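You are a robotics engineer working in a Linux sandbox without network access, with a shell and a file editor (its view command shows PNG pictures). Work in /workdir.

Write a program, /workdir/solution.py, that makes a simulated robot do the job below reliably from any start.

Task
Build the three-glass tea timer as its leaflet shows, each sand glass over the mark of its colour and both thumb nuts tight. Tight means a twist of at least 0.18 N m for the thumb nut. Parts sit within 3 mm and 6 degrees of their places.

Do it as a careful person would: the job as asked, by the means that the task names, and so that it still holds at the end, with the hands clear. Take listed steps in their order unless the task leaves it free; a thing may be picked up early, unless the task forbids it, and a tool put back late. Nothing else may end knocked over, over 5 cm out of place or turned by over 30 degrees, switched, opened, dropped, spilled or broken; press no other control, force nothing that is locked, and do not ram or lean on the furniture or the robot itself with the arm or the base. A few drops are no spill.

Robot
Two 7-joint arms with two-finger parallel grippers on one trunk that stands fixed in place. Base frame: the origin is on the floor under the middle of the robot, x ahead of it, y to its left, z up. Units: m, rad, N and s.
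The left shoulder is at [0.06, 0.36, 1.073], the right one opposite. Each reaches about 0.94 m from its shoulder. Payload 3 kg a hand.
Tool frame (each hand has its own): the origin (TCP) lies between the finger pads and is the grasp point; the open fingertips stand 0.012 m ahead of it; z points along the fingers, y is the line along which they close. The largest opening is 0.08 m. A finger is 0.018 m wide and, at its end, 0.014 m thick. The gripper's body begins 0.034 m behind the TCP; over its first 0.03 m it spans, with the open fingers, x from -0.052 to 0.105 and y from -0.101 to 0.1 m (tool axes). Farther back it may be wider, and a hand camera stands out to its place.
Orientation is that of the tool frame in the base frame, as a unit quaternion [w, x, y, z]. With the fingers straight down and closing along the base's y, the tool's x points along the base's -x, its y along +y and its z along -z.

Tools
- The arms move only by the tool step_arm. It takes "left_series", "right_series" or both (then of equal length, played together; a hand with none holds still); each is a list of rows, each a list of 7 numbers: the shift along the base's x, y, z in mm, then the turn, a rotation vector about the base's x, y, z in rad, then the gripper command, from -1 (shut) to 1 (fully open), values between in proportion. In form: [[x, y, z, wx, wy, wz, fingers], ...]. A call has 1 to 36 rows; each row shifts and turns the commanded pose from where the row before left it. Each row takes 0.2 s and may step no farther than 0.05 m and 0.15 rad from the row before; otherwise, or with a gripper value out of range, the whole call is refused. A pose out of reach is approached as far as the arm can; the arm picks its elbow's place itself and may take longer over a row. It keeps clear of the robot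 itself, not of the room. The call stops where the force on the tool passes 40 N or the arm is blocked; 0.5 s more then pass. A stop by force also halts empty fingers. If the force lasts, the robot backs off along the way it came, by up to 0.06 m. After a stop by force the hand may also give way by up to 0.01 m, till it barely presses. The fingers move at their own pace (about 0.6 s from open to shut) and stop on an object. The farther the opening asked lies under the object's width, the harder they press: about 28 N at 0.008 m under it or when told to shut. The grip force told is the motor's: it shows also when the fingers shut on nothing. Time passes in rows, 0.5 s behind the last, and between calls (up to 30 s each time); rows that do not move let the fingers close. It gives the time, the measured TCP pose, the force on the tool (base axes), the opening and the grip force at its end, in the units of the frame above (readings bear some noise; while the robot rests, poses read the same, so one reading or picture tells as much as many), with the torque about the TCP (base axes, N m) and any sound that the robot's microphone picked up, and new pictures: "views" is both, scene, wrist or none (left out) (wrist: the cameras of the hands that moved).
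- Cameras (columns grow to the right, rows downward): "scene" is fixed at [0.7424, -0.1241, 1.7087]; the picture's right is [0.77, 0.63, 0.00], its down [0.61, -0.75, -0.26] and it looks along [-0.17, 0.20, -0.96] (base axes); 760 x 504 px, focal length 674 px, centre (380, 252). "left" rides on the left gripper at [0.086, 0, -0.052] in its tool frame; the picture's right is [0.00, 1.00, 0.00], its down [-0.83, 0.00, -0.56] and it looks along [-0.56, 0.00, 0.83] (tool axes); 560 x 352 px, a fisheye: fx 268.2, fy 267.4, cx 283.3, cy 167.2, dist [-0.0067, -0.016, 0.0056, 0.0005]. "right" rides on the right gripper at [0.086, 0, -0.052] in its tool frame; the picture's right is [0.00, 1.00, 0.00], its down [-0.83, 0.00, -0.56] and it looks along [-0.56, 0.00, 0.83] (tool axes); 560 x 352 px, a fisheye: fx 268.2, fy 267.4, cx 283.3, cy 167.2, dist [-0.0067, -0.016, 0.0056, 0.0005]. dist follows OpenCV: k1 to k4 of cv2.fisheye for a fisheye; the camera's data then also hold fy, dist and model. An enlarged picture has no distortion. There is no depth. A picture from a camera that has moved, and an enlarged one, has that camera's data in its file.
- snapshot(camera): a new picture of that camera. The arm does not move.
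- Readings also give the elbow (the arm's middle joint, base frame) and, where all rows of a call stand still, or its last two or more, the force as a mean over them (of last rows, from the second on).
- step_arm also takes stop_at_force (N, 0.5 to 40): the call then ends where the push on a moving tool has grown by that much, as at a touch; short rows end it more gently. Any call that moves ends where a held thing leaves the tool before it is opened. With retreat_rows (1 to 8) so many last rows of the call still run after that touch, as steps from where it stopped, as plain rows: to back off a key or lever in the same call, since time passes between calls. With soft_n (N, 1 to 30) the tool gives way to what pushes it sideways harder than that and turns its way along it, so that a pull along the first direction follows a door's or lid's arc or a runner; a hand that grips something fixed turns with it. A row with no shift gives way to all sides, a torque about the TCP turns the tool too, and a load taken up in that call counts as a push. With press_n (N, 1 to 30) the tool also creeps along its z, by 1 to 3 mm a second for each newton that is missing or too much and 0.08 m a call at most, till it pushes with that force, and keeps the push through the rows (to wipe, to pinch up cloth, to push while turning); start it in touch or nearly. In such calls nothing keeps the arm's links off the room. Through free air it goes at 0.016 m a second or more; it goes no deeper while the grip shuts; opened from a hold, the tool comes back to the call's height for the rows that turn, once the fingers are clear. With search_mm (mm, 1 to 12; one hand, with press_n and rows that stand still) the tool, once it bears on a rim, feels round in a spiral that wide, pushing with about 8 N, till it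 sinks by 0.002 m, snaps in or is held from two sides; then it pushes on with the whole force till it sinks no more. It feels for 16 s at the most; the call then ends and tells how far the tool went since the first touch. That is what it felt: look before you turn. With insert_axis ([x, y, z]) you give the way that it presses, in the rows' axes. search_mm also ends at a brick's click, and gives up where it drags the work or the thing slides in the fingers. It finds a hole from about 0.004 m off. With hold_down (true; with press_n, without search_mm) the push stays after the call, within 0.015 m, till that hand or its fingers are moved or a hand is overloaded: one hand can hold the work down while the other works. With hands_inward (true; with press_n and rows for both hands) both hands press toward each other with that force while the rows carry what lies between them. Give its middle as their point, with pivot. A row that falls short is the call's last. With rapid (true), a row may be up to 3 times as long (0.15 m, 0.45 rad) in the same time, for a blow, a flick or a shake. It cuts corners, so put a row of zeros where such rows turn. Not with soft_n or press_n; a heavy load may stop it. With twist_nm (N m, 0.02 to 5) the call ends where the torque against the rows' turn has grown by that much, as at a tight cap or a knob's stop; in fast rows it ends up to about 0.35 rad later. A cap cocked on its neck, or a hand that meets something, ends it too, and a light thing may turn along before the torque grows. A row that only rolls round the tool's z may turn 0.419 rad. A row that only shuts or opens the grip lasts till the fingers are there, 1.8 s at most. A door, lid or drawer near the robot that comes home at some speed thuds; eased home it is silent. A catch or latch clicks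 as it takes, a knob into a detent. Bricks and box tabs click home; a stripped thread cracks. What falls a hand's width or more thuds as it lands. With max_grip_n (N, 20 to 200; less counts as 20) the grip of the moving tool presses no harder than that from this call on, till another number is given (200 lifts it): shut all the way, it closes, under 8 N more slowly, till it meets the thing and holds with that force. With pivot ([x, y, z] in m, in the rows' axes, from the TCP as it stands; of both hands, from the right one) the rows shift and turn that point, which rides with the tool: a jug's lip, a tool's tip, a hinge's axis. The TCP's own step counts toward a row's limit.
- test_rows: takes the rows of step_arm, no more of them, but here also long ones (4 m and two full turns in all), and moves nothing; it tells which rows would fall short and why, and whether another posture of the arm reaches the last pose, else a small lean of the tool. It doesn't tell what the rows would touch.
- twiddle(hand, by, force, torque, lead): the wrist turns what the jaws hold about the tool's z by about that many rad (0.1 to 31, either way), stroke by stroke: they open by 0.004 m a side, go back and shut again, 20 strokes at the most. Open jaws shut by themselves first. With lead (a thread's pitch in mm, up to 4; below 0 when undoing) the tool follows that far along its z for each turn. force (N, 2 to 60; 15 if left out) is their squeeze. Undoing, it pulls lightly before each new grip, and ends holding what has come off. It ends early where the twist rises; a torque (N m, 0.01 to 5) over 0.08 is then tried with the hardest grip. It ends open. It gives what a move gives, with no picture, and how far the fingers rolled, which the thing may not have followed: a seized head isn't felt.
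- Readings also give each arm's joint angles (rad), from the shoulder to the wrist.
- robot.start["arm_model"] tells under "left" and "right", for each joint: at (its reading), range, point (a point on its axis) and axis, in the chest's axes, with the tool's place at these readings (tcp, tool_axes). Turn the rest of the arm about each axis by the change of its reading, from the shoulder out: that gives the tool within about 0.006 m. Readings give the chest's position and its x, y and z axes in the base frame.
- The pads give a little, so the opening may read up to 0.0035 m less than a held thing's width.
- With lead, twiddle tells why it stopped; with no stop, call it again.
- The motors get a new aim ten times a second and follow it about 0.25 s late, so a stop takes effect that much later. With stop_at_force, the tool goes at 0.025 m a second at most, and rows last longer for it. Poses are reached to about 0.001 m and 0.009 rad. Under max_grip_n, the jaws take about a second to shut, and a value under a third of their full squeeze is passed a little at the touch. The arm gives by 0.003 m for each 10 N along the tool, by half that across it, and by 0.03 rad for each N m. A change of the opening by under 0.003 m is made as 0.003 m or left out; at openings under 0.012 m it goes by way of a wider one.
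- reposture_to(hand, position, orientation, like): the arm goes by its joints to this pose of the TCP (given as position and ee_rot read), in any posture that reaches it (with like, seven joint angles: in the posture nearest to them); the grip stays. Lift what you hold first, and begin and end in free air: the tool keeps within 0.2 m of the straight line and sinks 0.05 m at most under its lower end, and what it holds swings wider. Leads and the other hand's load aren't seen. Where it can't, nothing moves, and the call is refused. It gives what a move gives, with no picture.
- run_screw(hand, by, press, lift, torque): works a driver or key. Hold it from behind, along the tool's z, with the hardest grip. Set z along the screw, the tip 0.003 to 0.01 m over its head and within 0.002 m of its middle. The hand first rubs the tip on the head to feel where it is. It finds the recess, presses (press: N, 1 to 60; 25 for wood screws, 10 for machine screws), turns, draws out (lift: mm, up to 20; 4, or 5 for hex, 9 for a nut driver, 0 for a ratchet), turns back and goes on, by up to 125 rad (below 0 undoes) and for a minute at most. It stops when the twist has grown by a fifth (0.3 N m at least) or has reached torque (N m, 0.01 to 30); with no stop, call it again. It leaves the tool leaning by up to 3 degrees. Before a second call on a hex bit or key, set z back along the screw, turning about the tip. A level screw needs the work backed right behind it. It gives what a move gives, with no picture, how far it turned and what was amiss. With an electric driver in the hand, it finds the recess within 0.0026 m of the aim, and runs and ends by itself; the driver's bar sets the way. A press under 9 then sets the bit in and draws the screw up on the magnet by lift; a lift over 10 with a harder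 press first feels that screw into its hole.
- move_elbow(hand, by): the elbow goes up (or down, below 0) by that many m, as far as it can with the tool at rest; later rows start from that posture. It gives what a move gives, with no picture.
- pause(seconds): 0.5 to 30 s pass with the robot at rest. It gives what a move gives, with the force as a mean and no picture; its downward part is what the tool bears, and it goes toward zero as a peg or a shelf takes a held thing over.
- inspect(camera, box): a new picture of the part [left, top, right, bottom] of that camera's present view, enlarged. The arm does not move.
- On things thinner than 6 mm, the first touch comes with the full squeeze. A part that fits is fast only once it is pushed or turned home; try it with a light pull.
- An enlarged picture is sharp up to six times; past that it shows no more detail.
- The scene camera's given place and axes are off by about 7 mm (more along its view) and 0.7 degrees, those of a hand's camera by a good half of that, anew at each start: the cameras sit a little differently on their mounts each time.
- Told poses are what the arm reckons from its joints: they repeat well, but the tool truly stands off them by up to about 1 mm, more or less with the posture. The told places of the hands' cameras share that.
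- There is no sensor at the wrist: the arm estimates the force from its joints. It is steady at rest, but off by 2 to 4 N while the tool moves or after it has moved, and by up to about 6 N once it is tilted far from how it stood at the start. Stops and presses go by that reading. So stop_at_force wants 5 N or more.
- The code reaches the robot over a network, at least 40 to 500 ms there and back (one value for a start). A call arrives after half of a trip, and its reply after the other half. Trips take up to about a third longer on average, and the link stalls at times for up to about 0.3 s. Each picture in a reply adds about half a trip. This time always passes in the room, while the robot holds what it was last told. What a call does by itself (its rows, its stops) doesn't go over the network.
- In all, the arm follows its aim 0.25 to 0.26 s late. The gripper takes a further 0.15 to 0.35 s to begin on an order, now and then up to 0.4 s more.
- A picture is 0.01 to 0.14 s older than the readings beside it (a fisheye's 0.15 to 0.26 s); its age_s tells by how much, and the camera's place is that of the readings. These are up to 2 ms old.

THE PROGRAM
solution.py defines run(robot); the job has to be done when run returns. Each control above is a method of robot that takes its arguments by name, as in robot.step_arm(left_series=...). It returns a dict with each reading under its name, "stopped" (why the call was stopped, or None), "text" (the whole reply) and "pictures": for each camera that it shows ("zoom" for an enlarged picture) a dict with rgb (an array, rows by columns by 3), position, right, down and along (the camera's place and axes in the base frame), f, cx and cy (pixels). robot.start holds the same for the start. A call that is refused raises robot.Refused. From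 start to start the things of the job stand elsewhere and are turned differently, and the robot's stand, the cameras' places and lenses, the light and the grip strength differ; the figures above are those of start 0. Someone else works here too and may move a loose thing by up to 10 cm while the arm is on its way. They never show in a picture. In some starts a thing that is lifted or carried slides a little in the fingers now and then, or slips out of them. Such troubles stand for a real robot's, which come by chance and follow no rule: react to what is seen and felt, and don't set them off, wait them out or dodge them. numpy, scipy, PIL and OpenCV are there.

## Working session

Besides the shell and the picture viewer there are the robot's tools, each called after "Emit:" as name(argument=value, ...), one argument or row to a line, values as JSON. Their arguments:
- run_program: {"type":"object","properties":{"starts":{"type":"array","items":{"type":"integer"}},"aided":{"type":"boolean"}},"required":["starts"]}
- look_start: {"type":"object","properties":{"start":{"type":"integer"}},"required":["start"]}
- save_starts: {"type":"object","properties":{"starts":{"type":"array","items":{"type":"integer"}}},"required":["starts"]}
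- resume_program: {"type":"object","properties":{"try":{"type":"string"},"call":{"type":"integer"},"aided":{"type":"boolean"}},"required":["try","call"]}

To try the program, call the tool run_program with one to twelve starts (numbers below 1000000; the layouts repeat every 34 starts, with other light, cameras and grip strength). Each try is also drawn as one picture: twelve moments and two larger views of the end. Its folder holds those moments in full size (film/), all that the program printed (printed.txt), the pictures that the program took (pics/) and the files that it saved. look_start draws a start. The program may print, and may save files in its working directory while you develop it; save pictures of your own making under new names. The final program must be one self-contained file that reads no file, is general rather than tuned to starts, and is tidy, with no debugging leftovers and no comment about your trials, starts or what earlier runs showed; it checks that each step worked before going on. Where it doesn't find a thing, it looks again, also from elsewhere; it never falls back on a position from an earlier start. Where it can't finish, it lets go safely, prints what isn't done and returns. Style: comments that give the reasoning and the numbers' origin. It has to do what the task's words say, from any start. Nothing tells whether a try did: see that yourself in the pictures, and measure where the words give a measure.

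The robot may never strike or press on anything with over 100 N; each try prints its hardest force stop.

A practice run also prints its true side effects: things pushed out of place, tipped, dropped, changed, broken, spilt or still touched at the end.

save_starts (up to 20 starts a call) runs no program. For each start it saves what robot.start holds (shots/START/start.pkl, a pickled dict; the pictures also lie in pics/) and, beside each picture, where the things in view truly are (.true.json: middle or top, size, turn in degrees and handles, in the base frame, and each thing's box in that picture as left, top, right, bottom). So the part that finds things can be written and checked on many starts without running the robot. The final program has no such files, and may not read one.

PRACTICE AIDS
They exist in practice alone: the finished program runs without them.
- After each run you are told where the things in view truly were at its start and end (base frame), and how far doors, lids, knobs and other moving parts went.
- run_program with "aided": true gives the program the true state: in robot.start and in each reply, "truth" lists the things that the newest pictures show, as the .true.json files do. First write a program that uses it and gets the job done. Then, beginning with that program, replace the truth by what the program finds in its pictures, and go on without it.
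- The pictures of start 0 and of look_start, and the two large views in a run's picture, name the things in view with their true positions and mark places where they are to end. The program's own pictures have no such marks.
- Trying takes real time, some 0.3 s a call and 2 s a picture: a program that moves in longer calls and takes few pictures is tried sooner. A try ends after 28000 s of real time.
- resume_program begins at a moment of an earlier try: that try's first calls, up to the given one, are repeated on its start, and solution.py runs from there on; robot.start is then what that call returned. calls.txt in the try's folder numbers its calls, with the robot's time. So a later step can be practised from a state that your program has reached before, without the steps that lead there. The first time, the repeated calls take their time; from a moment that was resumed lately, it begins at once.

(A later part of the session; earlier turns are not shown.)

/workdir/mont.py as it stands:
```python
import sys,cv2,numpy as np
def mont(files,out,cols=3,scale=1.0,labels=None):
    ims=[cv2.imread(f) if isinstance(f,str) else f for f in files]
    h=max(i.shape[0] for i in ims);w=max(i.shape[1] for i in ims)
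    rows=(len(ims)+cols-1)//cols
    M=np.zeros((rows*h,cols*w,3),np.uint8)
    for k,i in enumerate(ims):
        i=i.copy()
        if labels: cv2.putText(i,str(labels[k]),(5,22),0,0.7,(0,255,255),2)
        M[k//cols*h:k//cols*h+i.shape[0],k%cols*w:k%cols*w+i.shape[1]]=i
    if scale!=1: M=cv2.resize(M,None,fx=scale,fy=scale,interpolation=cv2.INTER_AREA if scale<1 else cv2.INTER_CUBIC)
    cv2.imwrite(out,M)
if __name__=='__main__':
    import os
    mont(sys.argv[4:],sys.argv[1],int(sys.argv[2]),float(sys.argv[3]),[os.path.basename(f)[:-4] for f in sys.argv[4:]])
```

```bash
cd /workdir; for s in 2 70; do echo == $s; grep -v '^\.\.\.' runs/014_start$s/printed.txt | tail -n +20 | cut -c1-160 | sed 's/\[ 0.66[0-9]* *-0.[0-9]* */[/'; done
```

```text
== 2
stroke 161.1 [0.8625] -77.1 F [-0.8, -3.7, 2.6] M [0.25, 0.1, -0.12] 0.026 39.1 nut 0.857 52.0 base -48.0 0 rel 100  
regrip 169.5 [0.8617] -166.8 F [-0.2, -1.2, -1.5] M [0.12, -0.08, -0.19] 0.0257 38.9 nut 0.857 52.0 base -48.0 0 rel 100  
pause 170.7 [0.8617] -166.8 F [-0.2, -1.3, -1.3] M [0.12, -0.08, -0.19] 0.0257 38.4 nut 0.857 52.0 base -48.0 0 rel 100  
pause 171.9 [0.8617] -166.8 F [-0.1, -1.3, -1.4] M [0.13, -0.08, -0.19] 0.0257 38.9 nut 0.857 52.0 base -48.0 0 rel 100  
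pause 173.1 [0.8617] -166.8 F [-0.1, -1.4, -1.5] M [0.14, -0.09, -0.19] 0.0257 39.6 nut 0.857 52.0 base -48.0 0 rel 100  
pause 174.3 [0.8617] -166.8 F [-0.1, -1.3, -1.5] M [0.12, -0.08, -0.19] 0.0257 38.8 nut 0.857 52.0 base -48.0 0 rel 100  
pressed 176.0 [0.8617] -166.7 F [-2.8, -2.3, 6.3] M [0.11, 0.0, -0.16] 0.0257 38.6 nut 0.857 52.0 base -48.0 0 rel 100  
turn 177.0 [0.862 ] -176.9 F [-2.4, -2.8, 6.9] M [0.05, -0.04, -0.06] 0.0257 38.5 nut 0.858 41.0 base -48.0 0 rel 89  
turn 178.1 [0.8618] 173.3 F [-1.0, -3.1, 7.2] M [0.28, 0.07, -0.01] 0.0257 38.7 nut 0.857 32.0 base -48.0 0 rel 80  
turn 179.2 [0.8618] 163.3 F [-1.7, -3.5, 6.4] M [0.16, 0.06, -0.05] 0.0257 38.6 nut 0.857 22.0 base -48.0 0 rel 70  
turn 180.3 [0.8618] 153.2 F [-2.3, -3.7, 8.0] M [0.11, 0.02, -0.03] 0.0257 38.6 nut 0.857 12.0 base -48.0 0 rel 60  
turn 181.4 [0.8617] 143.3 F [-2.3, -3.1, 7.3] M [0.11, 0.0, -0.08] 0.0257 39.1 nut 0.857 2.0 base -48.0 0 rel 50  
turn 182.5 [0.8617] 133.2 F [1.7, -2.9, 5.6] M [0.26, -0.2, -0.01] 0.0257 38.7 nut 0.857 -8.0 base -48.0 0 rel 40  
turn 183.6 [0.8617] 123.5 F [0.3, -0.3, 4.1] M [0.14, -0.13, -0.09] 0.0257 39.1 nut 0.857 -18.0 base -48.0 0 rel 30  
turn 184.7 [0.8617] 113.2 F [2.1, -0.8, 4.6] M [0.1, 0.09, 0.08] 0.0257 39.4 nut 0.857 -28.0 base -48.0 0 rel 20  
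turn 185.8 [0.8616] 103.2 F [0.7, -1.5, 3.5] M [0.32, 0.08, 0.16] 0.0257 38.8 nut 0.857 -38.0 base -48.0 0 rel 10  
turn 186.8 [0.8616] 93.5 F [0.1, -0.5, 5.4] M [0.25, 0.01, -0.16] 0.0257 39.1 nut 0.857 -48.0 base -48.0 0 rel 0  
turn 187.9 [0.8616] 83.4 F [-2.2, -2.6, 5.6] M [0.19, -0.13, -0.12] 0.0257 39.0 nut 0.857 -58.0 base -48.0 0 rel -10  
turn 189.2 [0.8616] 73.2 F [2.3, -2.5, 5.2] M [0.39, -0.07, -0.05] 0.0257 38.7 nut 0.857 -69.0 base -48.0 0 rel -21  
turn 190.3 [0.8615] 63.3 F [-0.9, -3.6, 5.7] M [0.23, -0.12, -0.09] 0.0257 38.9 nut 0.857 -78.0 base -48.0 0 rel -30  
turn 191.3 [0.8615] 53.2 F [0.7, -3.2, 5.3] M [0.15, 0.09, -0.14] 0.0257 39.4 nut 0.857 -89.0 base -48.0 0 rel -41  
turn 192.4 [0.8615] 43.3 F [1.5, -1.0, 4.7] M [0.06, -0.05, 0.0] 0.0257 38.9 nut 0.857 -98.0 base -48.0 0 rel -50  
turn 193.5 [0.8615] 33.4 F [-0.4, -3.8, 5.1] M [0.15, -0.06, -0.11] 0.0257 39.3 nut 0.857 -108.0 base -48.0 0 rel -60  
turn 194.6 [0.8615] 23.1 F [1.5, -3.7, 4.6] M [0.13, 0.06, -0.1] 0.0257 38.6 nut 0.857 -119.0 base -48.0 0 rel -71  
turn 195.7 [0.8614] 13.3 F [-0.5, -3.2, 4.7] M [0.12, -0.19, 0.01] 0.0257 39.0 nut 0.857 -129.0 base -48.0 0 rel -81  
turn 196.8 [0.8614] 3.2 F [0.2, -4.7, 5.1] M [0.26, -0.13, -0.06] 0.0257 39.0 nut 0.857 -139.0 base -48.0 0 rel -91  
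turn 197.9 [0.8614] -6.7 F [-0.2, -4.2, 4.7] M [0.31, -0.01, 0.0] 0.0257 39.5 nut 0.857 -148.0 base -48.0 0 rel -100  
turn 199.0 [0.8613] -16.8 F [0.3, -2.6, 4.7] M [0.07, 0.07, -0.14] 0.0257 39.1 nut 0.857 -159.0 base -48.0 0 rel -111  
turn 200.1 [0.8613] -26.6 F [-0.2, -3.7, 4.7] M [0.12, -0.06, -0.06] 0.0257 39.0 nut 0.857 -168.0 base -48.0 0 rel -120  
turn 201.1 [0.8613] -36.8 F [-1.1, -3.8, 4.3] M [0.27, -0.25, 0.06] 0.0257 39.3 nut 0.857 -179.0 base -48.0 0 rel -131  
turn 202.2 [0.8612] -46.8 F [-0.4, -3.2, 5.0] M [0.18, -0.09, 0.13] 0.0257 39.4 nut 0.857 171.0 base -48.0 0 rel -141  
turn 203.3 [0.8612] -56.6 F [-1.1, -3.3, 5.1] M [0.08, 0.0, -0.02] 0.0257 39.3 nut 0.857 162.0 base -48.0 0 rel -150  
turn 204.4 [0.8612] -66.7 F [-1.3, -3.0, 5.1] M [0.16, -0.02, -0.04] 0.0257 39.2 nut 0.857 152.0 base -48.0 0 rel -160  
regrip 213.9 [0.8625] -166.9 F [0.7, -2.4, 0.9] M [0.19, -0.1, -0.1] 0.026 38.4 nut 0.857 152.0 base -48.0 0 rel -160  
pressed 215.6 [0.8625] -166.8 F [-3.0, -3.2, 8.4] M [0.18, -0.06, -0.09] 0.026 38.7 nut 0.857 152.0 base -48.0 0 rel -160  
turn 216.7 [0.8625] -177.0 F [-3.6, -2.7, 6.3] M [0.07, -0.11, -0.1] 0.026 39.4 nut 0.857 142.0 base -48.0 0 rel -170  
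turn 217.8 [0.8624] 173.2 F [-1.3, -0.6, 7.1] M [0.16, 0.14, -0.06] 0.026 39.0 nut 0.857 132.0 base -47.0 0 rel 179  
turn 218.9 [0.8624] 163.4 F [-0.8, -1.2, 6.7] M [0.27, -0.02, -0.05] 0.026 38.9 nut 0.857 122.0 base -47.0 0 rel 169  
turn 220.0 [0.8624] 152.9 F [-3.4, -2.7, 8.0] M [0.17, -0.1, 0.17] 0.026 39.1 nut 0.857 112.0 base -47.0 0 rel 159  
turn 221.1 [0.8623] 143.1 F [-1.0, 0.2, 5.0] M [0.08, 0.05, -0.02] 0.026 38.7 nut 0.857 102.0 base -47.0 0 rel 149  
turn 222.2 [0.8623] 133.3 F [-0.7, 0.1, 8.1] M [0.07, -0.1, -0.09] 0.026 38.9 nut 0.857 92.0 base -47.0 0 rel 139  
turn 223.2 [0.8623] 123.3 F [-1.7, -1.8, 8.0] M [0.14, -0.11, -0.09] 0.026 39.4 nut 0.857 82.0 base -47.0 0 rel 129  
turn 224.3 [0.8622] 113.4 F [-1.4, -0.9, 7.7] M [0.14, -0.17, -0.02] 0.026 39.0 nut 0.856 72.0 base -47.0 0 rel 119  
turn 225.4 [0.8622] 103.1 F [-2.0, -3.4, 8.1] M [0.1, 0.07, -0.08] 0.026 38.7 nut 0.856 62.0 base -47.0 0 rel 109  
turn 226.5 [0.8622] 93.4 F [-0.5, -2.2, 7.5] M [0.22, -0.08, 0.06] 0.026 39.2 nut 0.856 52.0 base -47.0 0 rel 99  
turn 227.6 [0.8621] 83.1 F [-0.6, -0.9, 7.9] M [0.01, -0.13, 0.05] 0.026 39.0 nut 0.856 42.0 base -47.0 0 rel 89  
turn 228.9 [0.8621] 73.3 F [-0.6, -0.3, 7.3] M [0.0, -0.03, 0.07] 0.026 39.5 nut 0.856 32.0 base -47.0 0 rel 79  
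turn 229.9 [0.8621] 63.2 F [0.2, -0.6, 7.9] M [0.04, -0.08, 0.05] 0.026 39.2 nut 0.856 22.0 base -47.0 0 rel 69  
turn 231.1 [0.862] 53.4 F [-0.4, -0.4, 7.3] M [0.18, -0.04, 0.09] 0.026 39.1 nut 0.856 12.0 base -47.0 0 rel 59  
turn 232.1 [0.862] 43.3 F [-0.3, -1.2, 6.9] M [0.13, -0.02, 0.03] 0.026 39.1 nut 0.856 2.0 base -47.0 0 rel 49  
turn 233.2 [0.862] 33.2 F [-0.7, -0.4, 5.8] M [0.11, -0.22, -0.1] 0.026 38.7 nut 0.856 -8.0 base -48.0 0 rel 40  
turn 234.3 [0.862 ] 23.2 F [2.1, -2.2, 4.4] M [0.26, -0.14, 0.09] 0.026 39.1 nut 0.856 -18.0 base -48.0 0 rel 30  
turn 235.4 [0.862 ] 13.2 F [0.8, -2.8, 4.7] M [0.4, -0.29, 0.05] 0.026 39.1 nut 0.856 -28.0 base -48.0 0 rel 20  
turn 236.5 [0.8619] 3.3 F [-2.8, -0.6, 6.2] M [0.22, -0.25, -0.1] 0.026 39.2 nut 0.856 -38.0 base -48.0 0 rel 10  
turn 237.6 [0.8615] -6.9 F [-0.5, -4.6, 4.1] M [0.34, -0.08, -0.09] 0.026 39.3 nut 0.856 -48.0 base -48.0 0 rel 0  
turn 238.7 [0.8615] -16.6 F [0.9, -3.3, 5.0] M [0.25, 0.05, -0.01] 0.026 38.8 nut 0.856 -58.0 base -48.0 0 rel -10  
turn 239.8 [0.8615] -26.9 F [-0.2, -3.0, 5.0] M [0.2, -0.16, -0.2] 0.026 39.0 nut 0.856 -68.0 base -48.0 0 rel -20  
turn 240.8 [0.8614] -36.6 F [0.1, -2.7, 5.5] M [0.07, -0.07, 0.07] 0.026 39.1 nut 0.856 -78.0 base -48.0 0 rel -30  
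turn 241.9 [0.8614] -46.9 F [-0.4, -2.9, 4.9] M [0.17, 0.08, -0.08] 0.026 38.6 nut 0.856 -88.0 base -48.0 0 rel -40  
turn 243.0 [0.8614] -56.7 F [0.3, -2.3, 6.4] M [0.06, -0.03, -0.16] 0.026 38.9 nut 0.856 -98.0 base -48.0 0 rel -50  
turn 244.1 [0.8614] -66.6 F [-0.1, -3.1, 5.3] M [0.29, -0.06, -0.03] 0.026 39.0 nut 0.856 -108.0 base -48.0 0 rel -60  
regrip 253.9 [0.8632] -166.9 F [0.3, -0.1, 1.1] M [0.21, -0.23, -0.14] 0.026 38.6 nut 0.856 -108.0 base -47.0 0 rel -61  
pressed 255.6 [0.8631] -166.9 F [-1.3, 0.0, 8.3] M [0.2, -0.19, -0.16] 0.026 38.8 nut 0.856 -108.0 base -47.0 0 rel -61  
turn 256.6 [0.8631] -176.6 F [-0.4, -0.7, 7.1] M [0.0, 0.08, -0.17] 0.026 38.7 nut 0.856 -117.0 base -47.0 0 rel -70  
turn 257.9 [0.863 ] 173.3 F [0.8, -2.3, 6.8] M [0.36, 0.22, -0.02] 0.026 39.1 nut 0.856 -127.0 base -47.0 0 rel -80  
turn 259.0 [0.863 ] 163.4 F [0.1, -1.7, 6.6] M [0.05, -0.05, 0.2] 0.026 39.0 nut 0.856 -137.0 base -47.0 0 rel -90  
turn 260.1 [0.863 ] 153.4 F [0.6, -1.6, 5.4] M [0.13, 0.04, 0.17] 0.026 39.3 nut 0.856 -147.0 base -47.0 0 rel -100  
turn 261.2 [0.8624] 143.6 F [-0.2, -1.2, 6.6] M [0.18, -0.06, 0.25] 0.026 39.1 nut 0.856 -155.0 base -47.0 0 rel -108  
turn 262.3 [0.8622] 133.3 F [-0.9, 0.0, 7.3] M [0.12, -0.08, 0.01] 0.026 39.3 nut 0.856 -163.0 base -53.0 0 rel -110  
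turn 263.4 [0.862 ] 123.7 F [-0.3, -1.7, 6.0] M [0.31, 0.0, 0.02] 0.026 38.8 nut 0.856 -171.0 base -61.0 0 rel -110  
regrip 270.0 [0.8632] -166.8 F [-0.5, -1.1, 0.4] M [0.05, -0.08, -0.1] 0.026 39.3 nut 0.856 -171.0 base -61.0 0 rel -110  
pressed 271.7 [0.8632] -166.8 F [-3.6, -2.3, 8.6] M [0.03, -0.01, -0.08] 0.026 38.7 nut 0.856 -171.0 base -61.0 0 rel -110  
tight 272.8 [0.8633] -170.6 F [-0.2, -0.9, 6.6] M [0.13, 0.01, 0.22] 0.026 38.7 nut 0.856 -175.0 base -64.0 0 rel -111  
tight 273.9 [0.8632] -174.3 F [-2.5, -0.2, 6.3] M [-0.1, -0.3, 0.04] 0.026 38.6 nut 0.856 -178.0 base -67.0 0 rel -111  
tight 275.0 [0.8632] -178.4 F [-0.7, -1.4, 6.2] M [0.28, -0.17, 0.19] 0.026 38.9 nut 0.856 178.0 base -70.0 0 rel -112  
tight 276.1 [0.8631] 177.5 F [-1.4, -0.4, 6.7] M [0.33, -0.11, 0.15] 0.0257 38.9 nut 0.856 174.0 base -73.0 0 rel -113  
tight 277.1 [0.8631] 173.5 F [-0.3, -1.4, 6.1] M [0.27, -0.05, 0.08] 0.0257 39.0 nut 0.856 171.0 base -77.0 0 rel -112  
tight 278.2 [0.863 ] 169.6 F [-1.2, 0.5, 7.4] M [0.0, -0.12, 0.17] 0.0257 38.7 nut 0.856 167.0 base -80.0 0 rel -113  
tight 279.3 [0.8629] 165.4 F [-1.2, -2.9, 6.9] M [0.04, -0.2, 0.22] 0.0257 38.7 nut 0.856 164.0 base -83.0 0 rel -113  
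tight 280.4 [0.8629] 161.5 F [-3.4, -2.1, 8.3] M [0.07, -0.22, -0.02] 0.0257 39.3 nut 0.856 160.0 base -87.0 0 rel -113  
tight 281.6 [0.8628] 157.5 F [-4.1, -1.5, 7.6] M [0.0, -0.35, -0.09] 0.0257 38.3 nut 0.856 157.0 base -90.0 0 rel -113  
tight 282.7 [0.8627] 153.7 F [-0.6, -1.5, 9.2] M [0.27, 0.03, 0.12] 0.0257 39.1 nut 0.856 154.0 base -93.0 0 rel -113  
pressed 284.4 [0.8627] 153.5 F [-3.6, -2.6, 15.9] M [0.32, 0.06, 0.0] 0.0257 38.8 nut 0.856 154.0 base -93.0 0 rel -113  
tight 285.5 [0.8626] 149.6 F [-2.8, -1.6, 13.8] M [0.05, -0.09, 0.16] 0.0257 38.6 nut 0.856 151.0 base -95.0 0 rel -114  
tight 286.7 [0.8623] 145.6 F [0.2, 1.4, 12.2] M [0.01, -0.06, 0.25] 0.0257 39.2 nut 0.856 148.0 base -97.0 0 rel -115  
tight 287.8 [0.8622] 141.6 F [-2.9, -1.2, 13.9] M [0.05, 0.0, 0.19] 0.0257 39.3 nut 0.856 145.0 base -100.0 0 rel -115  
tight 288.8 [0.8621] 137.5 F [-0.5, 0.0, 13.3] M [0.25, -0.01, 0.09] 0.0257 38.6 nut 0.856 141.0 base -104.0 0 rel -115  
tight 289.9 [0.8616] 133.8 F [-1.7, -2.3, 13.9] M [0.26, 0.08, 0.19] 0.026 39.2 nut 0.856 139.0 base -105.0 0 rel -116  
tight 291.0 [0.8614] 129.6 F [-0.6, 0.7, 13.9] M [-0.01, -0.01, 0.05] 0.026 38.7 nut 0.856 136.0 base -108.0 0 rel -116  
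tight 292.1 [0.8613] 125.4 F [-0.6, 1.3, 13.1] M [0.11, -0.18, 0.01] 0.026 38.7 nut 0.856 133.0 base -111.0 0 rel -116  
tight 293.2 [0.8612] 121.8 F [-2.3, -3.8, 12.5] M [0.33, 0.16, 0.14] 0.026 39.2 nut 0.856 130.0 base -114.0 0 rel -116  
tight 294.5 [0.8612] 117.6 F [-4.3, -1.2, 13.0] M [0.39, -0.24, 0.03] 0.026 38.7 nut 0.856 127.0 base -116.0 0 rel -117  
tight 295.6 [0.8611] 113.5 F [-0.8, -1.7, 11.6] M [0.3, -0.05, 0.3] 0.026 39.3 nut 0.856 123.0 base -119.0 0 rel -118  
pressed 297.2 [0.8611] 113.3 F [-2.9, -4.5, 19.3] M [0.28, 0.05, 0.2] 0.026 38.6 nut 0.856 123.0 base -119.0 0 rel -118  
tight 298.3 [0.8602] 109.6 F [-3.0, -2.1, 15.7] M [0.14, -0.02, 0.07] 0.026 38.4 nut 0.856 122.0 base -120.0 0 rel -118  
tight 299.4 [0.8602] 105.5 F [-2.2, 0.5, 16.2] M [0.03, 0.01, 0.2] 0.026 38.9 nut 0.856 118.0 base -124.0 0 rel -118  
tight 300.5 [0.8602] 101.4 F [-2.8, -2.9, 18.1] M [-0.07, 0.21, 0.27] 0.026 39.0 nut 0.856 114.0 base -128.0 0 rel -118  
tight 301.6 [0.8602] 97.7 F [-1.1, -0.5, 16.1] M [-0.08, 0.17, 0.08] 0.026 38.9 nut 0.856 110.0 base -132.0 0 rel -118  
tight 302.7 [0.8603] 93.5 F [-1.6, 0.1, 16.4] M [0.21, -0.01, 0.15] 0.026 38.8 nut 0.856 106.0 base -136.0 0 rel -118  
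tight 303.8 [0.8603] 89.8 F [-0.6, -0.8, 16.0] M [-0.04, 0.07, 0.07] 0.026 39.1 nut 0.856 102.0 base -139.0 0 rel -119  
tight 304.8 [0.8603] 85.7 F [-1.8, -0.1, 16.2] M [0.2, 0.03, 0.08] 0.026 39.2 nut 0.856 98.0 base -143.0 0 rel -119  
tight 305.9 [0.8603] 81.6 F [0.7, -1.6, 16.0] M [0.2, 0.11, -0.03] 0.026 38.8 nut 0.856 94.0 base -147.0 0 rel -119  
tight 307.0 [0.8603] 77.7 F [-1.1, -2.1, 17.3] M [0.15, 0.13, 0.16] 0.026 38.8 nut 0.856 90.0 base -151.0 0 rel -119  
tight 308.1 [0.8602] 73.7 F [-1.9, 1.3, 15.5] M [0.14, -0.2, 0.24] 0.026 39.4 nut 0.856 86.0 base -155.0 0 rel -119  
undo 309.2 [0.8603] 76.6 F [-0.6, -0.9, 16.3] M [0.31, 0.22, -0.3] 0.026 39.2 nut 0.856 89.0 base -152.0 0 rel -119  
undo 310.2 [0.8602] 80.6 F [0.0, -1.1, 16.7] M [0.3, 0.01, -0.29] 0.026 38.5 nut 0.856 93.0 base -148.0 0 rel -119  
undo 311.3 [0.8602] 84.9 F [1.1, -0.1, 14.6] M [0.29, 0.09, -0.27] 0.026 38.8 nut 0.856 97.0 base -144.0 0 rel -119  
undo 312.4 [0.8602] 88.5 F [2.3, 1.5, 14.9] M [0.22, -0.05, -0.24] 0.026 38.7 nut 0.856 101.0 base -140.0 0 rel -119  
undo 313.5 [0.8602] 92.8 F [-0.3, -1.9, 16.0] M [0.27, 0.01, -0.26] 0.026 39.8 nut 0.856 105.0 base -136.0 0 rel -119  
undo 314.6 [0.8602] 96.8 F [0.9, 0.9, 14.9] M [0.41, -0.09, -0.26] 0.026 38.8 nut 0.856 109.0 base -132.0 0 rel -119  
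undo 315.6 [0.8602] 100.8 F [-0.2, -2.6, 15.7] M [0.57, -0.08, -0.24] 0.026 39.5 nut 0.856 113.0 base -128.0 0 rel -119  
undo 316.7 [0.8602] 104.7 F [2.4, 1.2, 15.2] M [0.27, -0.03, -0.25] 0.026 39.1 nut 0.856 117.0 base -125.0 0 rel -118  
undo 317.8 [0.8602] 108.6 F [-1.4, 1.9, 16.0] M [0.11, 0.11, -0.14] 0.026 39.7 nut 0.856 121.0 base -121.0 0 rel -118  
undo 318.9 [0.8599] 112.8 F [0.3, 0.3, 14.1] M [0.29, 0.05, -0.09] 0.026 39.1 nut 0.856 125.0 base -116.0 0 rel -119  
== 70
stroke 201.8 [0.8628] -77.2 F [-2.3, -2.4, 3.8] M [0.09, -0.15, 0.05] 0.0264 23.9 nut 0.857 50.0 base -47.0 0 rel 97  
regrip 211.8 [0.8623] -166.7 F [0.2, -0.7, -0.7] M [-0.01, 0.02, 0.01] 0.0259 23.6 nut 0.857 50.0 base -46.0 0 rel 96  
pause 213.6 [0.8623] -166.7 F [0.2, -1.0, -0.7] M [-0.01, 0.0, 0.0] 0.0259 24.3 nut 0.857 50.0 base -46.0 0 rel 96  
pause 215.3 [0.8623] -166.7 F [0.6, -0.8, -0.8] M [-0.03, 0.05, 0.01] 0.0259 24.0 nut 0.857 50.0 base -46.0 0 rel 96  
pause 217.0 [0.8623] -166.7 F [0.1, -0.9, -0.8] M [-0.01, -0.01, -0.01] 0.0259 23.9 nut 0.857 50.0 base -46.0 0 rel 96  
pause 218.7 [0.8623] -166.7 F [0.1, -0.9, -0.6] M [-0.03, -0.01, -0.01] 0.0259 23.5 nut 0.857 50.0 base -46.0 0 rel 96  
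pressed 220.9 [0.8623] -166.6 F [-2.8, -2.1, 6.8] M [-0.03, 0.04, -0.01] 0.0259 23.6 nut 0.857 50.0 base -46.0 0 rel 96  
turn 222.6 [0.8621] -176.6 F [-4.2, -3.3, 6.0] M [0.16, -0.18, 0.06] 0.0259 24.1 nut 0.857 40.0 base -46.0 0 rel 86  
turn 224.1 [0.862 ] 173.3 F [-1.4, -3.0, 8.1] M [0.35, -0.07, 0.1] 0.0259 23.3 nut 0.857 30.0 base -46.0 0 rel 76  
turn 225.7 [0.8621] 163.4 F [-3.0, -0.2, 7.5] M [0.04, -0.11, 0.09] 0.0259 23.9 nut 0.857 20.0 base -46.0 0 rel 66  
turn 227.3 [0.8619] 153.7 F [-1.1, 0.1, 5.0] M [0.0, -0.07, 0.11] 0.0259 24.2 nut 0.857 10.0 base -46.0 0 rel 56  
turn 228.9 [0.8619] 143.3 F [-0.4, -1.6, 7.3] M [0.1, 0.06, 0.0] 0.0259 24.2 nut 0.857 0.0 base -46.0 0 rel 46  
turn 230.5 [0.8619] 133.5 F [0.0, -0.5, 6.8] M [0.06, 0.04, -0.11] 0.0259 24.1 nut 0.857 -10.0 base -46.0 0 rel 36  
turn 232.0 [0.8618] 123.5 F [0.2, -0.2, 6.2] M [0.08, 0.12, 0.14] 0.0259 23.6 nut 0.857 -20.0 base -46.0 0 rel 26  
turn 233.7 [0.8618] 113.4 F [1.1, 0.4, 6.6] M [0.01, 0.23, 0.06] 0.0259 23.7 nut 0.857 -30.0 base -46.0 0 rel 16  
turn 235.2 [0.8618] 103.6 F [0.2, -1.6, 5.7] M [0.35, 0.03, 0.15] 0.0259 24.3 nut 0.857 -40.0 base -46.0 0 rel 6  
turn 236.8 [0.8618] 93.3 F [0.1, -1.0, 6.9] M [0.12, 0.11, 0.2] 0.0259 24.2 nut 0.857 -50.0 base -46.0 0 rel -4  
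turn 238.5 [0.8617] 83.4 F [0.6, -1.1, 5.1] M [0.21, -0.07, 0.0] 0.0259 24.0 nut 0.857 -60.0 base -46.0 0 rel -14  
turn 240.1 [0.8617] 73.6 F [0.8, 0.3, 6.1] M [-0.06, 0.13, 0.07] 0.0259 23.7 nut 0.857 -70.0 base -46.0 0 rel -24  
turn 241.7 [0.8617] 63.6 F [1.4, -0.5, 4.9] M [0.15, 0.0, -0.03] 0.0259 24.0 nut 0.857 -80.0 base -46.0 0 rel -34  
turn 243.4 [0.8617] 53.3 F [1.0, -1.3, 4.8] M [0.22, -0.02, 0.08] 0.0259 24.7 nut 0.857 -90.0 base -46.0 0 rel -44  
turn 244.9 [0.8616] 43.6 F [0.6, 0.5, 3.0] M [0.01, -0.1, -0.09] 0.0259 23.6 nut 0.857 -100.0 base -46.0 0 rel -54  
turn 246.6 [0.8618] 33.4 F [2.4, -1.7, 3.9] M [0.27, -0.04, 0.13] 0.0259 23.6 nut 0.857 -110.0 base -46.0 0 rel -64  
turn 248.2 [0.8618] 23.3 F [0.7, -1.3, 4.1] M [0.08, -0.14, 0.04] 0.0259 24.2 nut 0.857 -120.0 base -46.0 0 rel -74  
turn 249.7 [0.8617] 13.6 F [1.5, -1.8, 5.3] M [0.17, 0.09, 0.02] 0.0259 23.7 nut 0.857 -130.0 base -46.0 0 rel -84  
turn 251.3 [0.8617] 3.6 F [1.4, -1.2, 4.0] M [0.18, 0.07, 0.12] 0.0259 23.3 nut 0.857 -140.0 base -46.0 0 rel -94  
turn 252.9 [0.8617] -6.5 F [1.3, -1.2, 4.8] M [0.03, 0.09, 0.09] 0.0259 24.2 nut 0.857 -150.0 base -46.0 0 rel -104  
turn 254.5 [0.8616] -16.6 F [1.4, -1.9, 4.5] M [0.11, -0.12, 0.04] 0.0259 24.1 nut 0.857 -160.0 base -46.0 0 rel -114  
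turn 256.1 [0.8616] -26.3 F [-1.9, -2.9, 4.8] M [0.05, -0.07, 0.11] 0.0259 24.1 nut 0.857 -170.0 base -46.0 0 rel -124  
turn 257.7 [0.8616] -36.7 F [0.9, -2.3, 4.1] M [0.12, -0.03, 0.0] 0.0259 24.3 nut 0.857 -180.0 base -46.0 0 rel -134  
turn 259.3 [0.8616] -46.5 F [-1.7, -4.3, 4.9] M [0.34, 0.03, 0.06] 0.0259 24.0 nut 0.857 170.0 base -46.0 0 rel -144  
turn 261.0 [0.8615] -56.5 F [-1.5, -2.9, 6.1] M [0.23, 0.03, 0.11] 0.0259 23.5 nut 0.857 160.0 base -46.0 0 rel -154  
turn 262.6 [0.8615] -66.5 F [-0.8, -3.8, 5.6] M [0.28, 0.05, 0.05] 0.0259 23.5 nut 0.857 150.0 base -46.0 0 rel -164  
regrip 273.9 [0.8625] -166.6 F [-0.5, 0.8, 0.2] M [0.14, -0.11, 0.11] 0.0262 24.1 nut 0.857 150.0 base -46.0 0 rel -164  
pressed 276.1 [0.8624] -166.6 F [-3.8, -0.6, 8.0] M [0.13, -0.06, 0.13] 0.0262 24.5 nut 0.857 150.0 base -46.0 0 rel -164  
turn 277.8 [0.8626] -176.7 F [-3.0, -1.3, 7.5] M [0.2, -0.11, 0.16] 0.0262 24.0 nut 0.857 140.0 base -46.0 0 rel -174  
turn 279.5 [0.8625] 173.3 F [-1.8, -0.2, 7.2] M [-0.07, -0.19, 0.03] 0.0262 24.1 nut 0.857 130.0 base -46.0 0 rel 176  
turn 281.0 [0.8624] 163.7 F [0.2, -0.2, 5.6] M [0.11, -0.02, 0.07] 0.0262 23.7 nut 0.857 121.0 base -46.0 0 rel 167  
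turn 282.6 [0.8623] 153.3 F [-0.5, -0.8, 6.0] M [0.19, -0.11, 0.04] 0.0262 23.6 nut 0.857 110.0 base -46.0 0 rel 156  
turn 284.2 [0.8622] 143.5 F [1.7, -0.5, 5.5] M [0.15, 0.06, 0.04] 0.0262 23.8 nut 0.857 101.0 base -46.0 0 rel 147  
turn 285.8 [0.8622] 133.6 F [1.9, 0.7, 6.2] M [0.08, 0.12, 0.02] 0.0262 23.9 nut 0.857 91.0 base -46.0 0 rel 137  
turn 287.4 [0.8621] 123.5 F [1.6, 1.0, 4.9] M [0.09, -0.09, 0.3] 0.0262 24.5 nut 0.857 81.0 base -46.0 0 rel 127  
turn 289.0 [0.8621] 113.4 F [-0.1, -1.1, 6.0] M [0.29, -0.2, 0.12] 0.0262 24.2 nut 0.857 71.0 base -46.0 0 rel 117  
turn 290.6 [0.8621] 103.5 F [0.6, -0.6, 5.1] M [0.16, 0.05, 0.07] 0.0262 23.8 nut 0.857 61.0 base -46.0 0 rel 107  
turn 292.2 [0.8618] 93.4 F [2.4, -0.4, 3.9] M [0.04, -0.09, 0.2] 0.0262 24.3 nut 0.856 51.0 base -46.0 0 rel 97  
turn 293.8 [0.8619] 83.5 F [1.6, 0.7, 5.0] M [0.24, 0.06, 0.19] 0.0262 23.6 nut 0.856 41.0 base -47.0 0 rel 88  
turn 295.4 [0.8618] 73.2 F [0.1, -1.1, 4.9] M [0.25, -0.1, 0.06] 0.0262 24.3 nut 0.856 31.0 base -47.0 0 rel 78  
turn 296.9 [0.8618] 63.3 F [1.8, -0.6, 4.8] M [0.04, 0.17, 0.19] 0.0262 23.6 nut 0.856 21.0 base -47.0 0 rel 68  
turn 298.5 [0.862 ] 53.6 F [1.6, -0.6, 3.1] M [0.13, -0.06, 0.15] 0.0262 23.9 nut 0.856 11.0 base -47.0 0 rel 58  
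turn 300.1 [0.8619] 43.5 F [2.6, -1.0, 2.6] M [0.18, -0.01, -0.02] 0.0262 24.1 nut 0.856 1.0 base -47.0 0 rel 48  
turn 301.7 [0.8619] 33.6 F [2.5, -1.8, 3.7] M [0.2, -0.03, 0.04] 0.0262 24.1 nut 0.856 -9.0 base -47.0 0 rel 38  
turn 303.2 [0.8618] 23.5 F [1.6, -2.9, 4.0] M [0.31, -0.05, -0.03] 0.0262 24.4 nut 0.856 -19.0 base -47.0 0 rel 28  
turn 304.8 [0.8618] 13.6 F [1.6, -1.4, 3.2] M [0.17, -0.07, 0.05] 0.0261 24.0 nut 0.856 -29.0 base -47.0 0 rel 18  
turn 306.4 [0.8618] 3.4 F [2.0, -1.1, 4.2] M [0.05, -0.17, 0.05] 0.0261 24.4 nut 0.856 -39.0 base -47.0 0 rel 8  
turn 308.1 [0.8618] -6.5 F [3.2, -2.9, 3.7] M [0.11, 0.14, 0.03] 0.0261 24.3 nut 0.856 -49.0 base -47.0 0 rel -2  
turn 309.6 [0.8617] -16.6 F [2.7, -3.3, 5.6] M [0.18, 0.01, 0.16] 0.0261 24.1 nut 0.856 -59.0 base -47.0 0 rel -12  
turn 311.2 [0.8617] -26.7 F [0.6, -3.0, 4.1] M [0.13, -0.17, -0.06] 0.0261 24.7 nut 0.856 -69.0 base -47.0 0 rel -22  
turn 312.7 [0.8616] -36.6 F [1.1, -1.4, 5.2] M [0.14, -0.06, 0.11] 0.0261 23.8 nut 0.856 -79.0 base -47.0 0 rel -32  
turn 314.5 [0.8616] -46.3 F [-1.3, -2.1, 4.8] M [-0.02, 0.02, 0.08] 0.0261 24.0 nut 0.856 -88.0 base -47.0 0 rel -41  
turn 316.2 [0.8616] -56.5 F [1.4, -2.3, 4.8] M [0.18, 0.02, 0.06] 0.0261 23.9 nut 0.856 -99.0 base -47.0 0 rel -52  
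turn 317.7 [0.8615] -66.7 F [-1.6, -2.5, 4.7] M [0.09, -0.08, -0.07] 0.0261 24.3 nut 0.856 -109.0 base -47.0 0 rel -62  
regrip 329.6 [0.8626] -166.8 F [0.3, 0.7, -1.0] M [0.04, 0.0, 0.09] 0.0264 23.8 nut 0.856 -109.0 base -47.0 0 rel -62  
pressed 332.1 [0.8626] -166.8 F [-3.0, -0.4, 6.6] M [-0.01, 0.0, 0.08] 0.0264 23.5 nut 0.856 -109.0 base -47.0 0 rel -62  
turn 333.6 [0.8626] -176.4 F [-2.9, -1.9, 8.6] M [0.04, -0.1, 0.14] 0.0264 24.2 nut 0.856 -119.0 base -47.0 0 rel -72  
turn 335.2 [0.8624] 173.5 F [-0.9, -0.2, 6.0] M [0.2, -0.07, 0.27] 0.0264 24.2 nut 0.856 -128.0 base -47.0 0 rel -81  
turn 336.8 [0.8622] 163.6 F [0.9, -0.6, 4.6] M [0.32, 0.04, 0.18] 0.0262 23.9 nut 0.856 -136.0 base -47.0 0 rel -89  
turn 338.3 [0.8621] 153.7 F [-0.5, -1.9, 6.0] M [0.37, -0.02, 0.1] 0.0262 24.1 nut 0.856 -144.0 base -47.0 0 rel -97  
turn 339.9 [0.8619] 143.7 F [1.0, -0.5, 4.0] M [0.39, -0.07, 0.14] 0.0262 23.6 nut 0.856 -150.0 base -47.0 0 rel -103  
turn 341.6 [0.8617] 133.6 F [1.3, -0.7, 4.6] M [0.27, -0.08, 0.32] 0.0261 23.8 nut 0.856 -158.0 base -52.0 0 rel -106  
turn 343.2 [0.8616] 123.3 F [-0.5, 0.6, 5.6] M [-0.04, -0.09, 0.16] 0.0259 23.8 nut 0.856 -166.0 base -58.0 0 rel -108  
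regrip 352.6 [0.863 ] -166.7 F [0.7, 0.2, -0.1] M [-0.07, 0.09, 0.17] 0.0258 23.7 nut 0.856 -166.0 base -58.0 0 rel -108  
pressed 354.8 [0.8631] -166.7 F [-2.2, -1.1, 7.6] M [-0.1, 0.16, 0.17] 0.0258 23.6 nut 0.856 -166.0 base -58.0 0 rel -108  
tight 356.4 [0.8631] -170.1 F [0.2, 0.9, 6.9] M [-0.01, -0.02, 0.32] 0.0258 23.9 nut 0.856 -169.0 base -61.0 0 rel -108  
tight 358.0 [0.8631] -174.2 F [-0.8, 0.6, 6.5] M [-0.03, 0.03, 0.22] 0.0258 23.6 nut 0.856 -173.0 base -65.0 0 rel -108  
tight 359.6 [0.8632] -178.2 F [-0.8, -2.6, 7.6] M [0.3, -0.13, 0.2] 0.0258 24.3 nut 0.856 -177.0 base -68.0 0 rel -109  
tight 361.1 [0.8632] 177.6 F [-2.6, -1.1, 5.7] M [0.23, -0.21, 0.15] 0.0258 24.0 nut 0.856 179.0 base -70.0 0 rel -111  
tight 362.8 [0.8631] 173.6 F [0.3, -0.4, 7.3] M [0.14, 0.15, 0.03] 0.0256 23.8 nut 0.856 175.0 base -73.0 0 rel -112  
tight 364.3 [0.8631] 169.9 F [0.8, -1.1, 7.0] M [0.1, 0.06, 0.23] 0.0258 24.6 nut 0.856 171.0 base -75.0 0 rel -114  
tight 365.9 [0.8631] 165.5 F [-0.5, -1.5, 6.2] M [0.16, -0.07, 0.11] 0.0258 24.1 nut 0.856 167.0 base -79.0 0 rel -114  
tight 367.5 [0.8632] 161.6 F [0.0, 0.1, 6.9] M [-0.12, -0.18, 0.12] 0.0258 23.8 nut 0.856 163.0 base -83.0 0 rel -114  
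tight 369.1 [0.8632] 157.5 F [-1.3, -1.4, 6.7] M [-0.16, -0.08, 0.2] 0.0258 24.1 nut 0.856 159.0 base -86.0 0 rel -115  
tight 370.6 [0.8633] 153.5 F [-1.2, -0.3, 8.3] M [0.14, -0.06, 0.03] 0.0258 24.0 nut 0.856 155.0 base -89.0 0 rel -116  
pressed 372.8 [0.8632] 153.5 F [-6.4, -2.6, 15.6] M [0.17, -0.06, 0.02] 0.0258 24.1 nut 0.856 155.0 base -89.0 0 rel -116  
tight 374.5 [0.8634] 149.7 F [-2.8, 1.5, 14.3] M [0.15, -0.08, 0.18] 0.0256 24.5 nut 0.856 151.0 base -92.0 0 rel -117  
tight 376.0 [0.8634] 146.1 F [-1.7, 1.1, 13.8] M [0.12, -0.23, 0.28] 0.0258 23.9 nut 0.856 148.0 base -96.0 0 rel -116  
tight 377.8 [0.8634] 141.9 F [-1.3, 0.9, 12.9] M [-0.03, -0.14, 0.33] 0.0258 24.1 nut 0.856 144.0 base -99.0 0 rel -117  
tight 379.4 [0.8632] 137.9 F [-1.4, 1.0, 12.7] M [0.1, -0.16, 0.29] 0.0258 23.5 nut 0.856 140.0 base -103.0 0 rel -117  
tight 381.1 [0.8631] 133.5 F [0.9, 0.9, 14.0] M [0.18, -0.02, 0.22] 0.0258 23.8 nut 0.856 135.0 base -107.0 0 rel -118  
tight 382.8 [0.8631] 129.9 F [-0.8, 0.3, 15.1] M [0.01, 0.11, 0.22] 0.0258 24.1 nut 0.856 132.0 base -110.0 0 rel -118  
tight 384.4 [0.8631] 126.3 F [-4.4, -3.2, 15.0] M [0.17, -0.17, 0.43] 0.0258 24.0 nut 0.856 128.0 base -113.0 0 rel -119  
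tight 386.0 [0.8631] 122.1 F [-0.4, -1.4, 13.6] M [0.05, 0.22, 0.39] 0.0258 23.8 nut 0.856 125.0 base -115.0 0 rel -120  
tight 387.6 [0.863 ] 117.9 F [0.3, 1.4, 14.9] M [-0.1, 0.01, 0.17] 0.0258 24.5 nut 0.856 121.0 base -117.0 0 rel -122  
tight 389.2 [0.863 ] 114.0 F [-0.3, -0.6, 12.9] M [0.3, -0.09, 0.37] 0.0259 23.7 nut 0.856 118.0 base -119.0 0 rel -123  
pressed 391.4 [0.863 ] 113.7 F [-4.4, -3.9, 22.0] M [0.38, -0.05, 0.3] 0.0259 23.8 nut 0.856 118.0 base -119.0 0 rel -123  
tight 392.9 [0.863 ] 110.0 F [-3.7, -4.0, 21.5] M [0.25, -0.13, 0.28] 0.0261 24.3 nut 0.856 118.0 base -119.0 0 rel -123  
tight 394.6 [0.8632] 106.0 F [-2.6, -4.6, 20.1] M [0.2, -0.03, 0.38] 0.0261 23.5 nut 0.856 117.0 base -119.0 0 rel -124  
tight 396.2 [0.8631] 101.8 F [-2.1, -3.7, 22.3] M [0.27, 0.03, 0.36] 0.0262 24.2 nut 0.856 116.0 base -119.0 0 rel -125  
tight 397.7 [0.8631] 97.5 F [-5.6, -3.4, 22.4] M [-0.08, 0.01, 0.35] 0.0262 23.3 nut 0.856 116.0 base -119.0 0 rel -125  
tight 399.4 [0.8632] 93.8 F [-4.2, -6.2, 22.1] M [0.23, 0.08, 0.33] 0.0262 24.1 nut 0.856 116.0 base -119.0 0 rel -125  
tight 400.9 [0.8632] 89.7 F [-5.6, -5.0, 22.2] M [0.21, -0.02, 0.32] 0.0261 23.8 nut 0.856 116.0 base -119.0 0 rel -125  
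tight 402.5 [0.8633] 85.9 F [-4.3, -4.2, 22.3] M [0.2, 0.2, 0.3] 0.0259 24.2 nut 0.856 115.0 base -119.0 0 rel -126  
tight 404.2 [0.8632] 81.8 F [-3.6, -8.1, 22.9] M [0.25, 0.11, 0.37] 0.0258 23.4 nut 0.856 115.0 base -119.0 0 rel -126  
tight 405.8 [0.8632] 78.1 F [-4.8, -5.2, 22.0] M [0.18, 0.0, 0.34] 0.0258 24.4 nut 0.856 115.0 base -119.0 0 rel -126  
tight 407.3 [0.8631] 73.9 F [-6.8, -3.9, 21.3] M [0.17, -0.23, 0.31] 0.0259 23.7 nut 0.856 114.0 base -119.0 0 rel -127  
undo 408.9 [0.863 ] 76.9 F [-4.7, -1.2, 22.4] M [0.17, -0.31, -0.3] 0.0258 23.9 nut 0.856 114.0 base -119.0 0 rel -127  
undo 410.5 [0.8631] 80.6 F [-3.3, -2.4, 21.4] M [0.13, -0.14, -0.31] 0.0258 24.3 nut 0.856 115.0 base -119.0 0 rel -126  
undo 412.2 [0.8631] 84.9 F [-4.8, -0.3, 22.6] M [0.13, -0.09, -0.32] 0.0258 23.3 nut 0.856 119.0 base -119.0 0 rel -122  
undo 413.9 [0.8631] 88.9 F [-4.4, -1.7, 22.6] M [0.18, -0.18, -0.11] 0.0258 23.7 nut 0.856 123.0 base -119.0 0 rel -118  
undo 415.5 [0.8631] 92.8 F [-5.3, -1.4, 21.3] M [0.24, -0.05, -0.08] 0.0258 24.2 nut 0.856 127.0 base -119.0 0 rel -114  
undo 417.1 [0.8631] 97.0 F [-3.8, -1.8, 21.2] M [0.28, -0.11, -0.12] 0.0258 24.3 nut 0.856 131.0 base -119.0 0 rel -110  
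undo 418.7 [0.8631] 100.9 F [-6.2, -2.0, 21.8] M [0.22, -0.1, -0.08] 0.0258 23.9 nut 0.856 135.0 base -119.0 0 rel -106  
undo 420.4 [0.8631] 105.0 F [-4.1, -1.9, 21.2] M [0.32, 0.07, -0.16] 0.0258 23.5 nut 0.856 139.0 base -119.0 0 rel -102  
undo 422.0 [0.8631] 109.0 F [-4.6, -0.8, 22.8] M [0.2, -0.06, -0.06] 0.0258 24.3 nut 0.856 143.0 base -119.0 0 rel -98  
undo 423.6 [0.8631] 113.1 F [-5.2, -2.5, 21.8] M [0.35, 0.01, -0.07] 0.0258 23.9 nut 0.856 147.0 base -119.0 0 rel -94  
```

```bash
cd /workdir; ls runs/009_start8/*.png runs/008_start8/*.png runs/006_start8/*.png; cd runs/009_start8; python3 ../../mont.py ../../tmp/m1.png 4 0.7 b_p0.png b_p1.png b_p2.png d_yellow0.png d_yellow1.png d_yellow2.png d_green2.png f_bar0.png f_bar1.png f_bar2.png g_nut0.png g_nut2.png
```

```text
runs/006_start8/a_pre.png
runs/006_start8/b_at.png
runs/006_start8/c_held.png
runs/006_start8/d_held.png
runs/006_start8/e_over.png
runs/006_start8/f_over.png
runs/006_start8/film.png
runs/006_start8/g_scene.png
runs/008_start8/d_held.png
runs/008_start8/e_over.png
runs/008_start8/f_over.png
runs/008_start8/film.png
runs/008_start8/g_scene.png
runs/008_start8/i_-1_0.png
runs/008_start8/i_-2_0.png
runs/008_start8/i_-3_0.png
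runs/008_start8/i_0_-1.png
runs/008_start8/i_0_-2.png
runs/008_start8/i_0_-3.png
runs/008_start8/i_0_0.png
runs/008_start8/i_0_1.png
runs/008_start8/i_0_2.png
runs/008_start8/i_0_3.png
runs/008_start8/i_1_0.png
runs/008_start8/i_2_0.png
runs/008_start8/i_3_0.png
runs/009_start8/a_p1.png
runs/009_start8/b_p0.png
runs/009_start8/b_p1.png
runs/009_start8/b_p2.png
runs/009_start8/c_p2.png
runs/009_start8/d_green0.png
runs/009_start8/d_green1.png
runs/009_start8/d_green2.png
runs/009_start8/d_red0.png
runs/009_start8/d_red1.png
runs/009_start8/d_red2.png
runs/009_start8/d_yellow0.png
runs/009_start8/d_yellow1.png
runs/009_start8/d_yellow2.png
runs/009_start8/e_gl.png
runs/009_start8/f_bar0.png
runs/009_start8/f_bar1.png
runs/009_start8/f_bar2.png
runs/009_start8/f_bar3.png
runs/009_start8/f_bar4.png
runs/009_start8/film.png
runs/009_start8/g_nut0.png
runs/009_start8/g_nut1.png
runs/009_start8/g_nut2.png
runs/009_start8/g_nut3.png
```

View /workdir/tmp/m1.png

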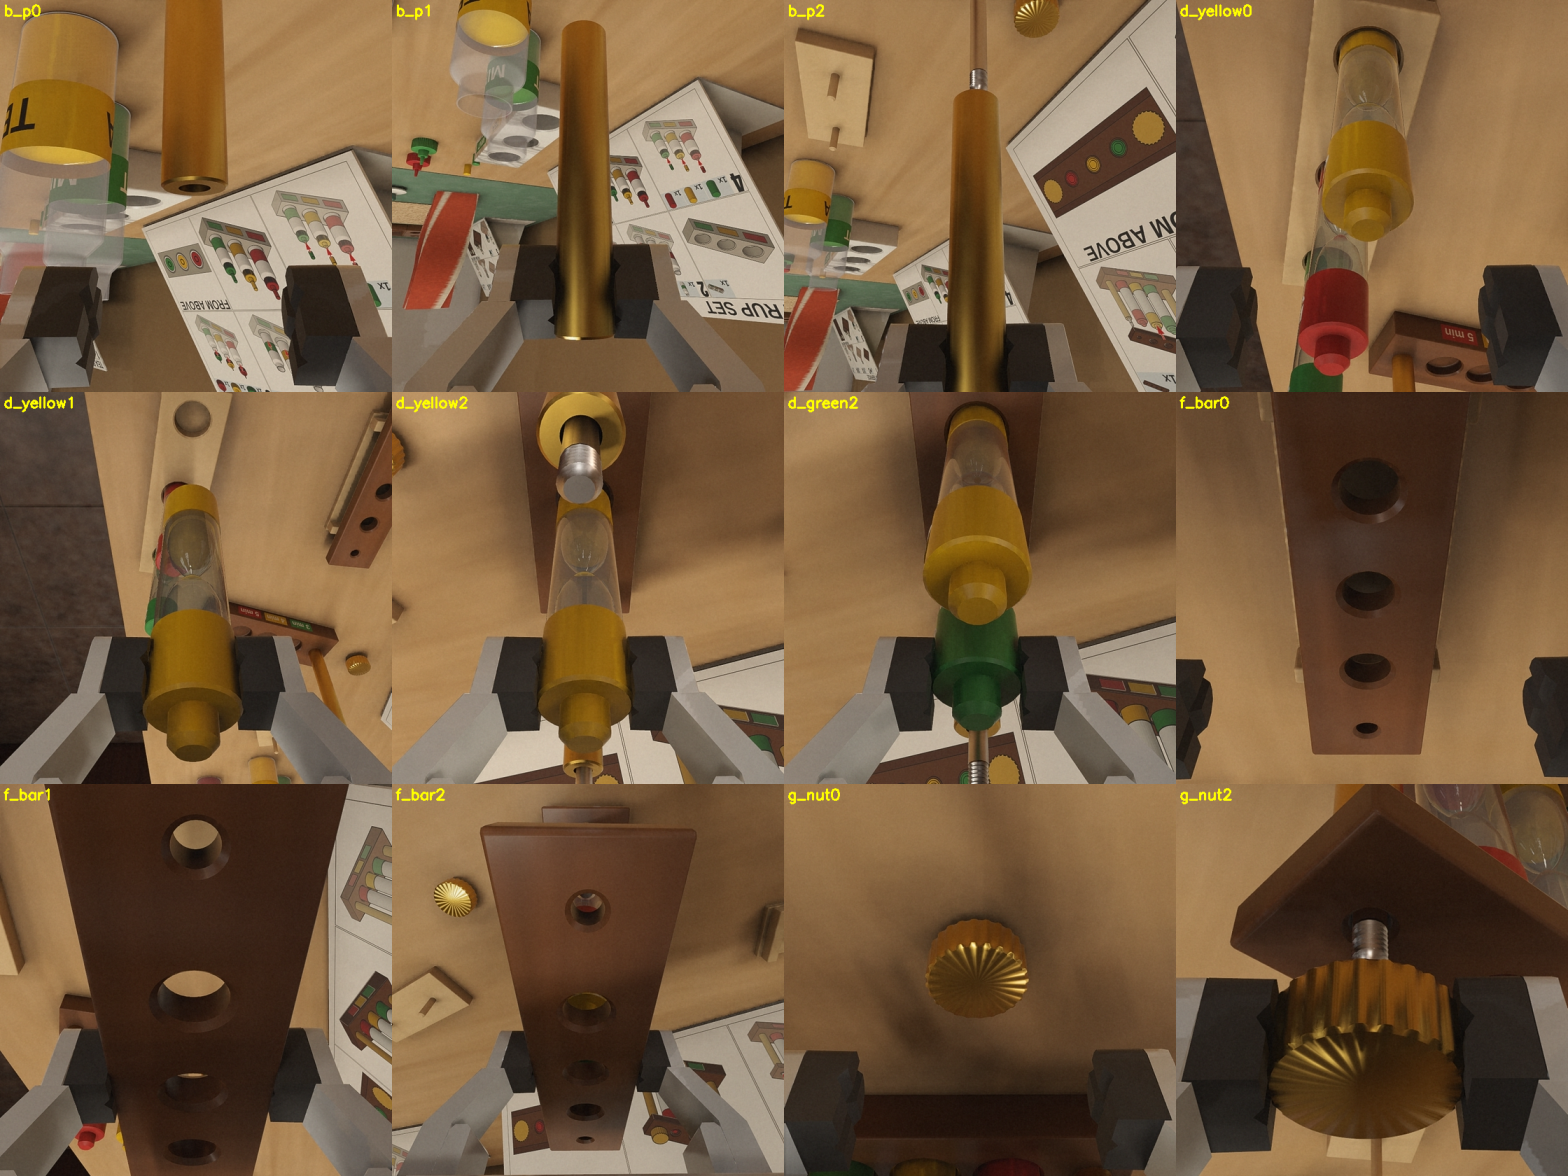

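```bash
cd /workdir; python3 - <<'E'
import cv2,numpy as np
from mont import mont
def c(f,b,g=2.2):
    im=cv2.imread('runs/009_start8/'+f)[b[1]:b[3],b[0]:b[2]]
    im=np.clip((im/255.)**0.5*255*1.2,0,255).astype(np.uint8)
    return cv2.resize(im,(480,480),interpolation=cv2.INTER_CUBIC)
mont([c('d_yellow0.png',(0,370,190,560)),c('d_yellow0.png',(370,370,560,560)),c('g_nut0.png',(0,370,190,560)),c('b_p0.png',(370,370,560,560)),c('g_nut2.png',(0,250,300,550)),c('g_nut1.png',(140,260,420,540))],'tmp/m1.png',3)
E
```

```text
(no output)
```

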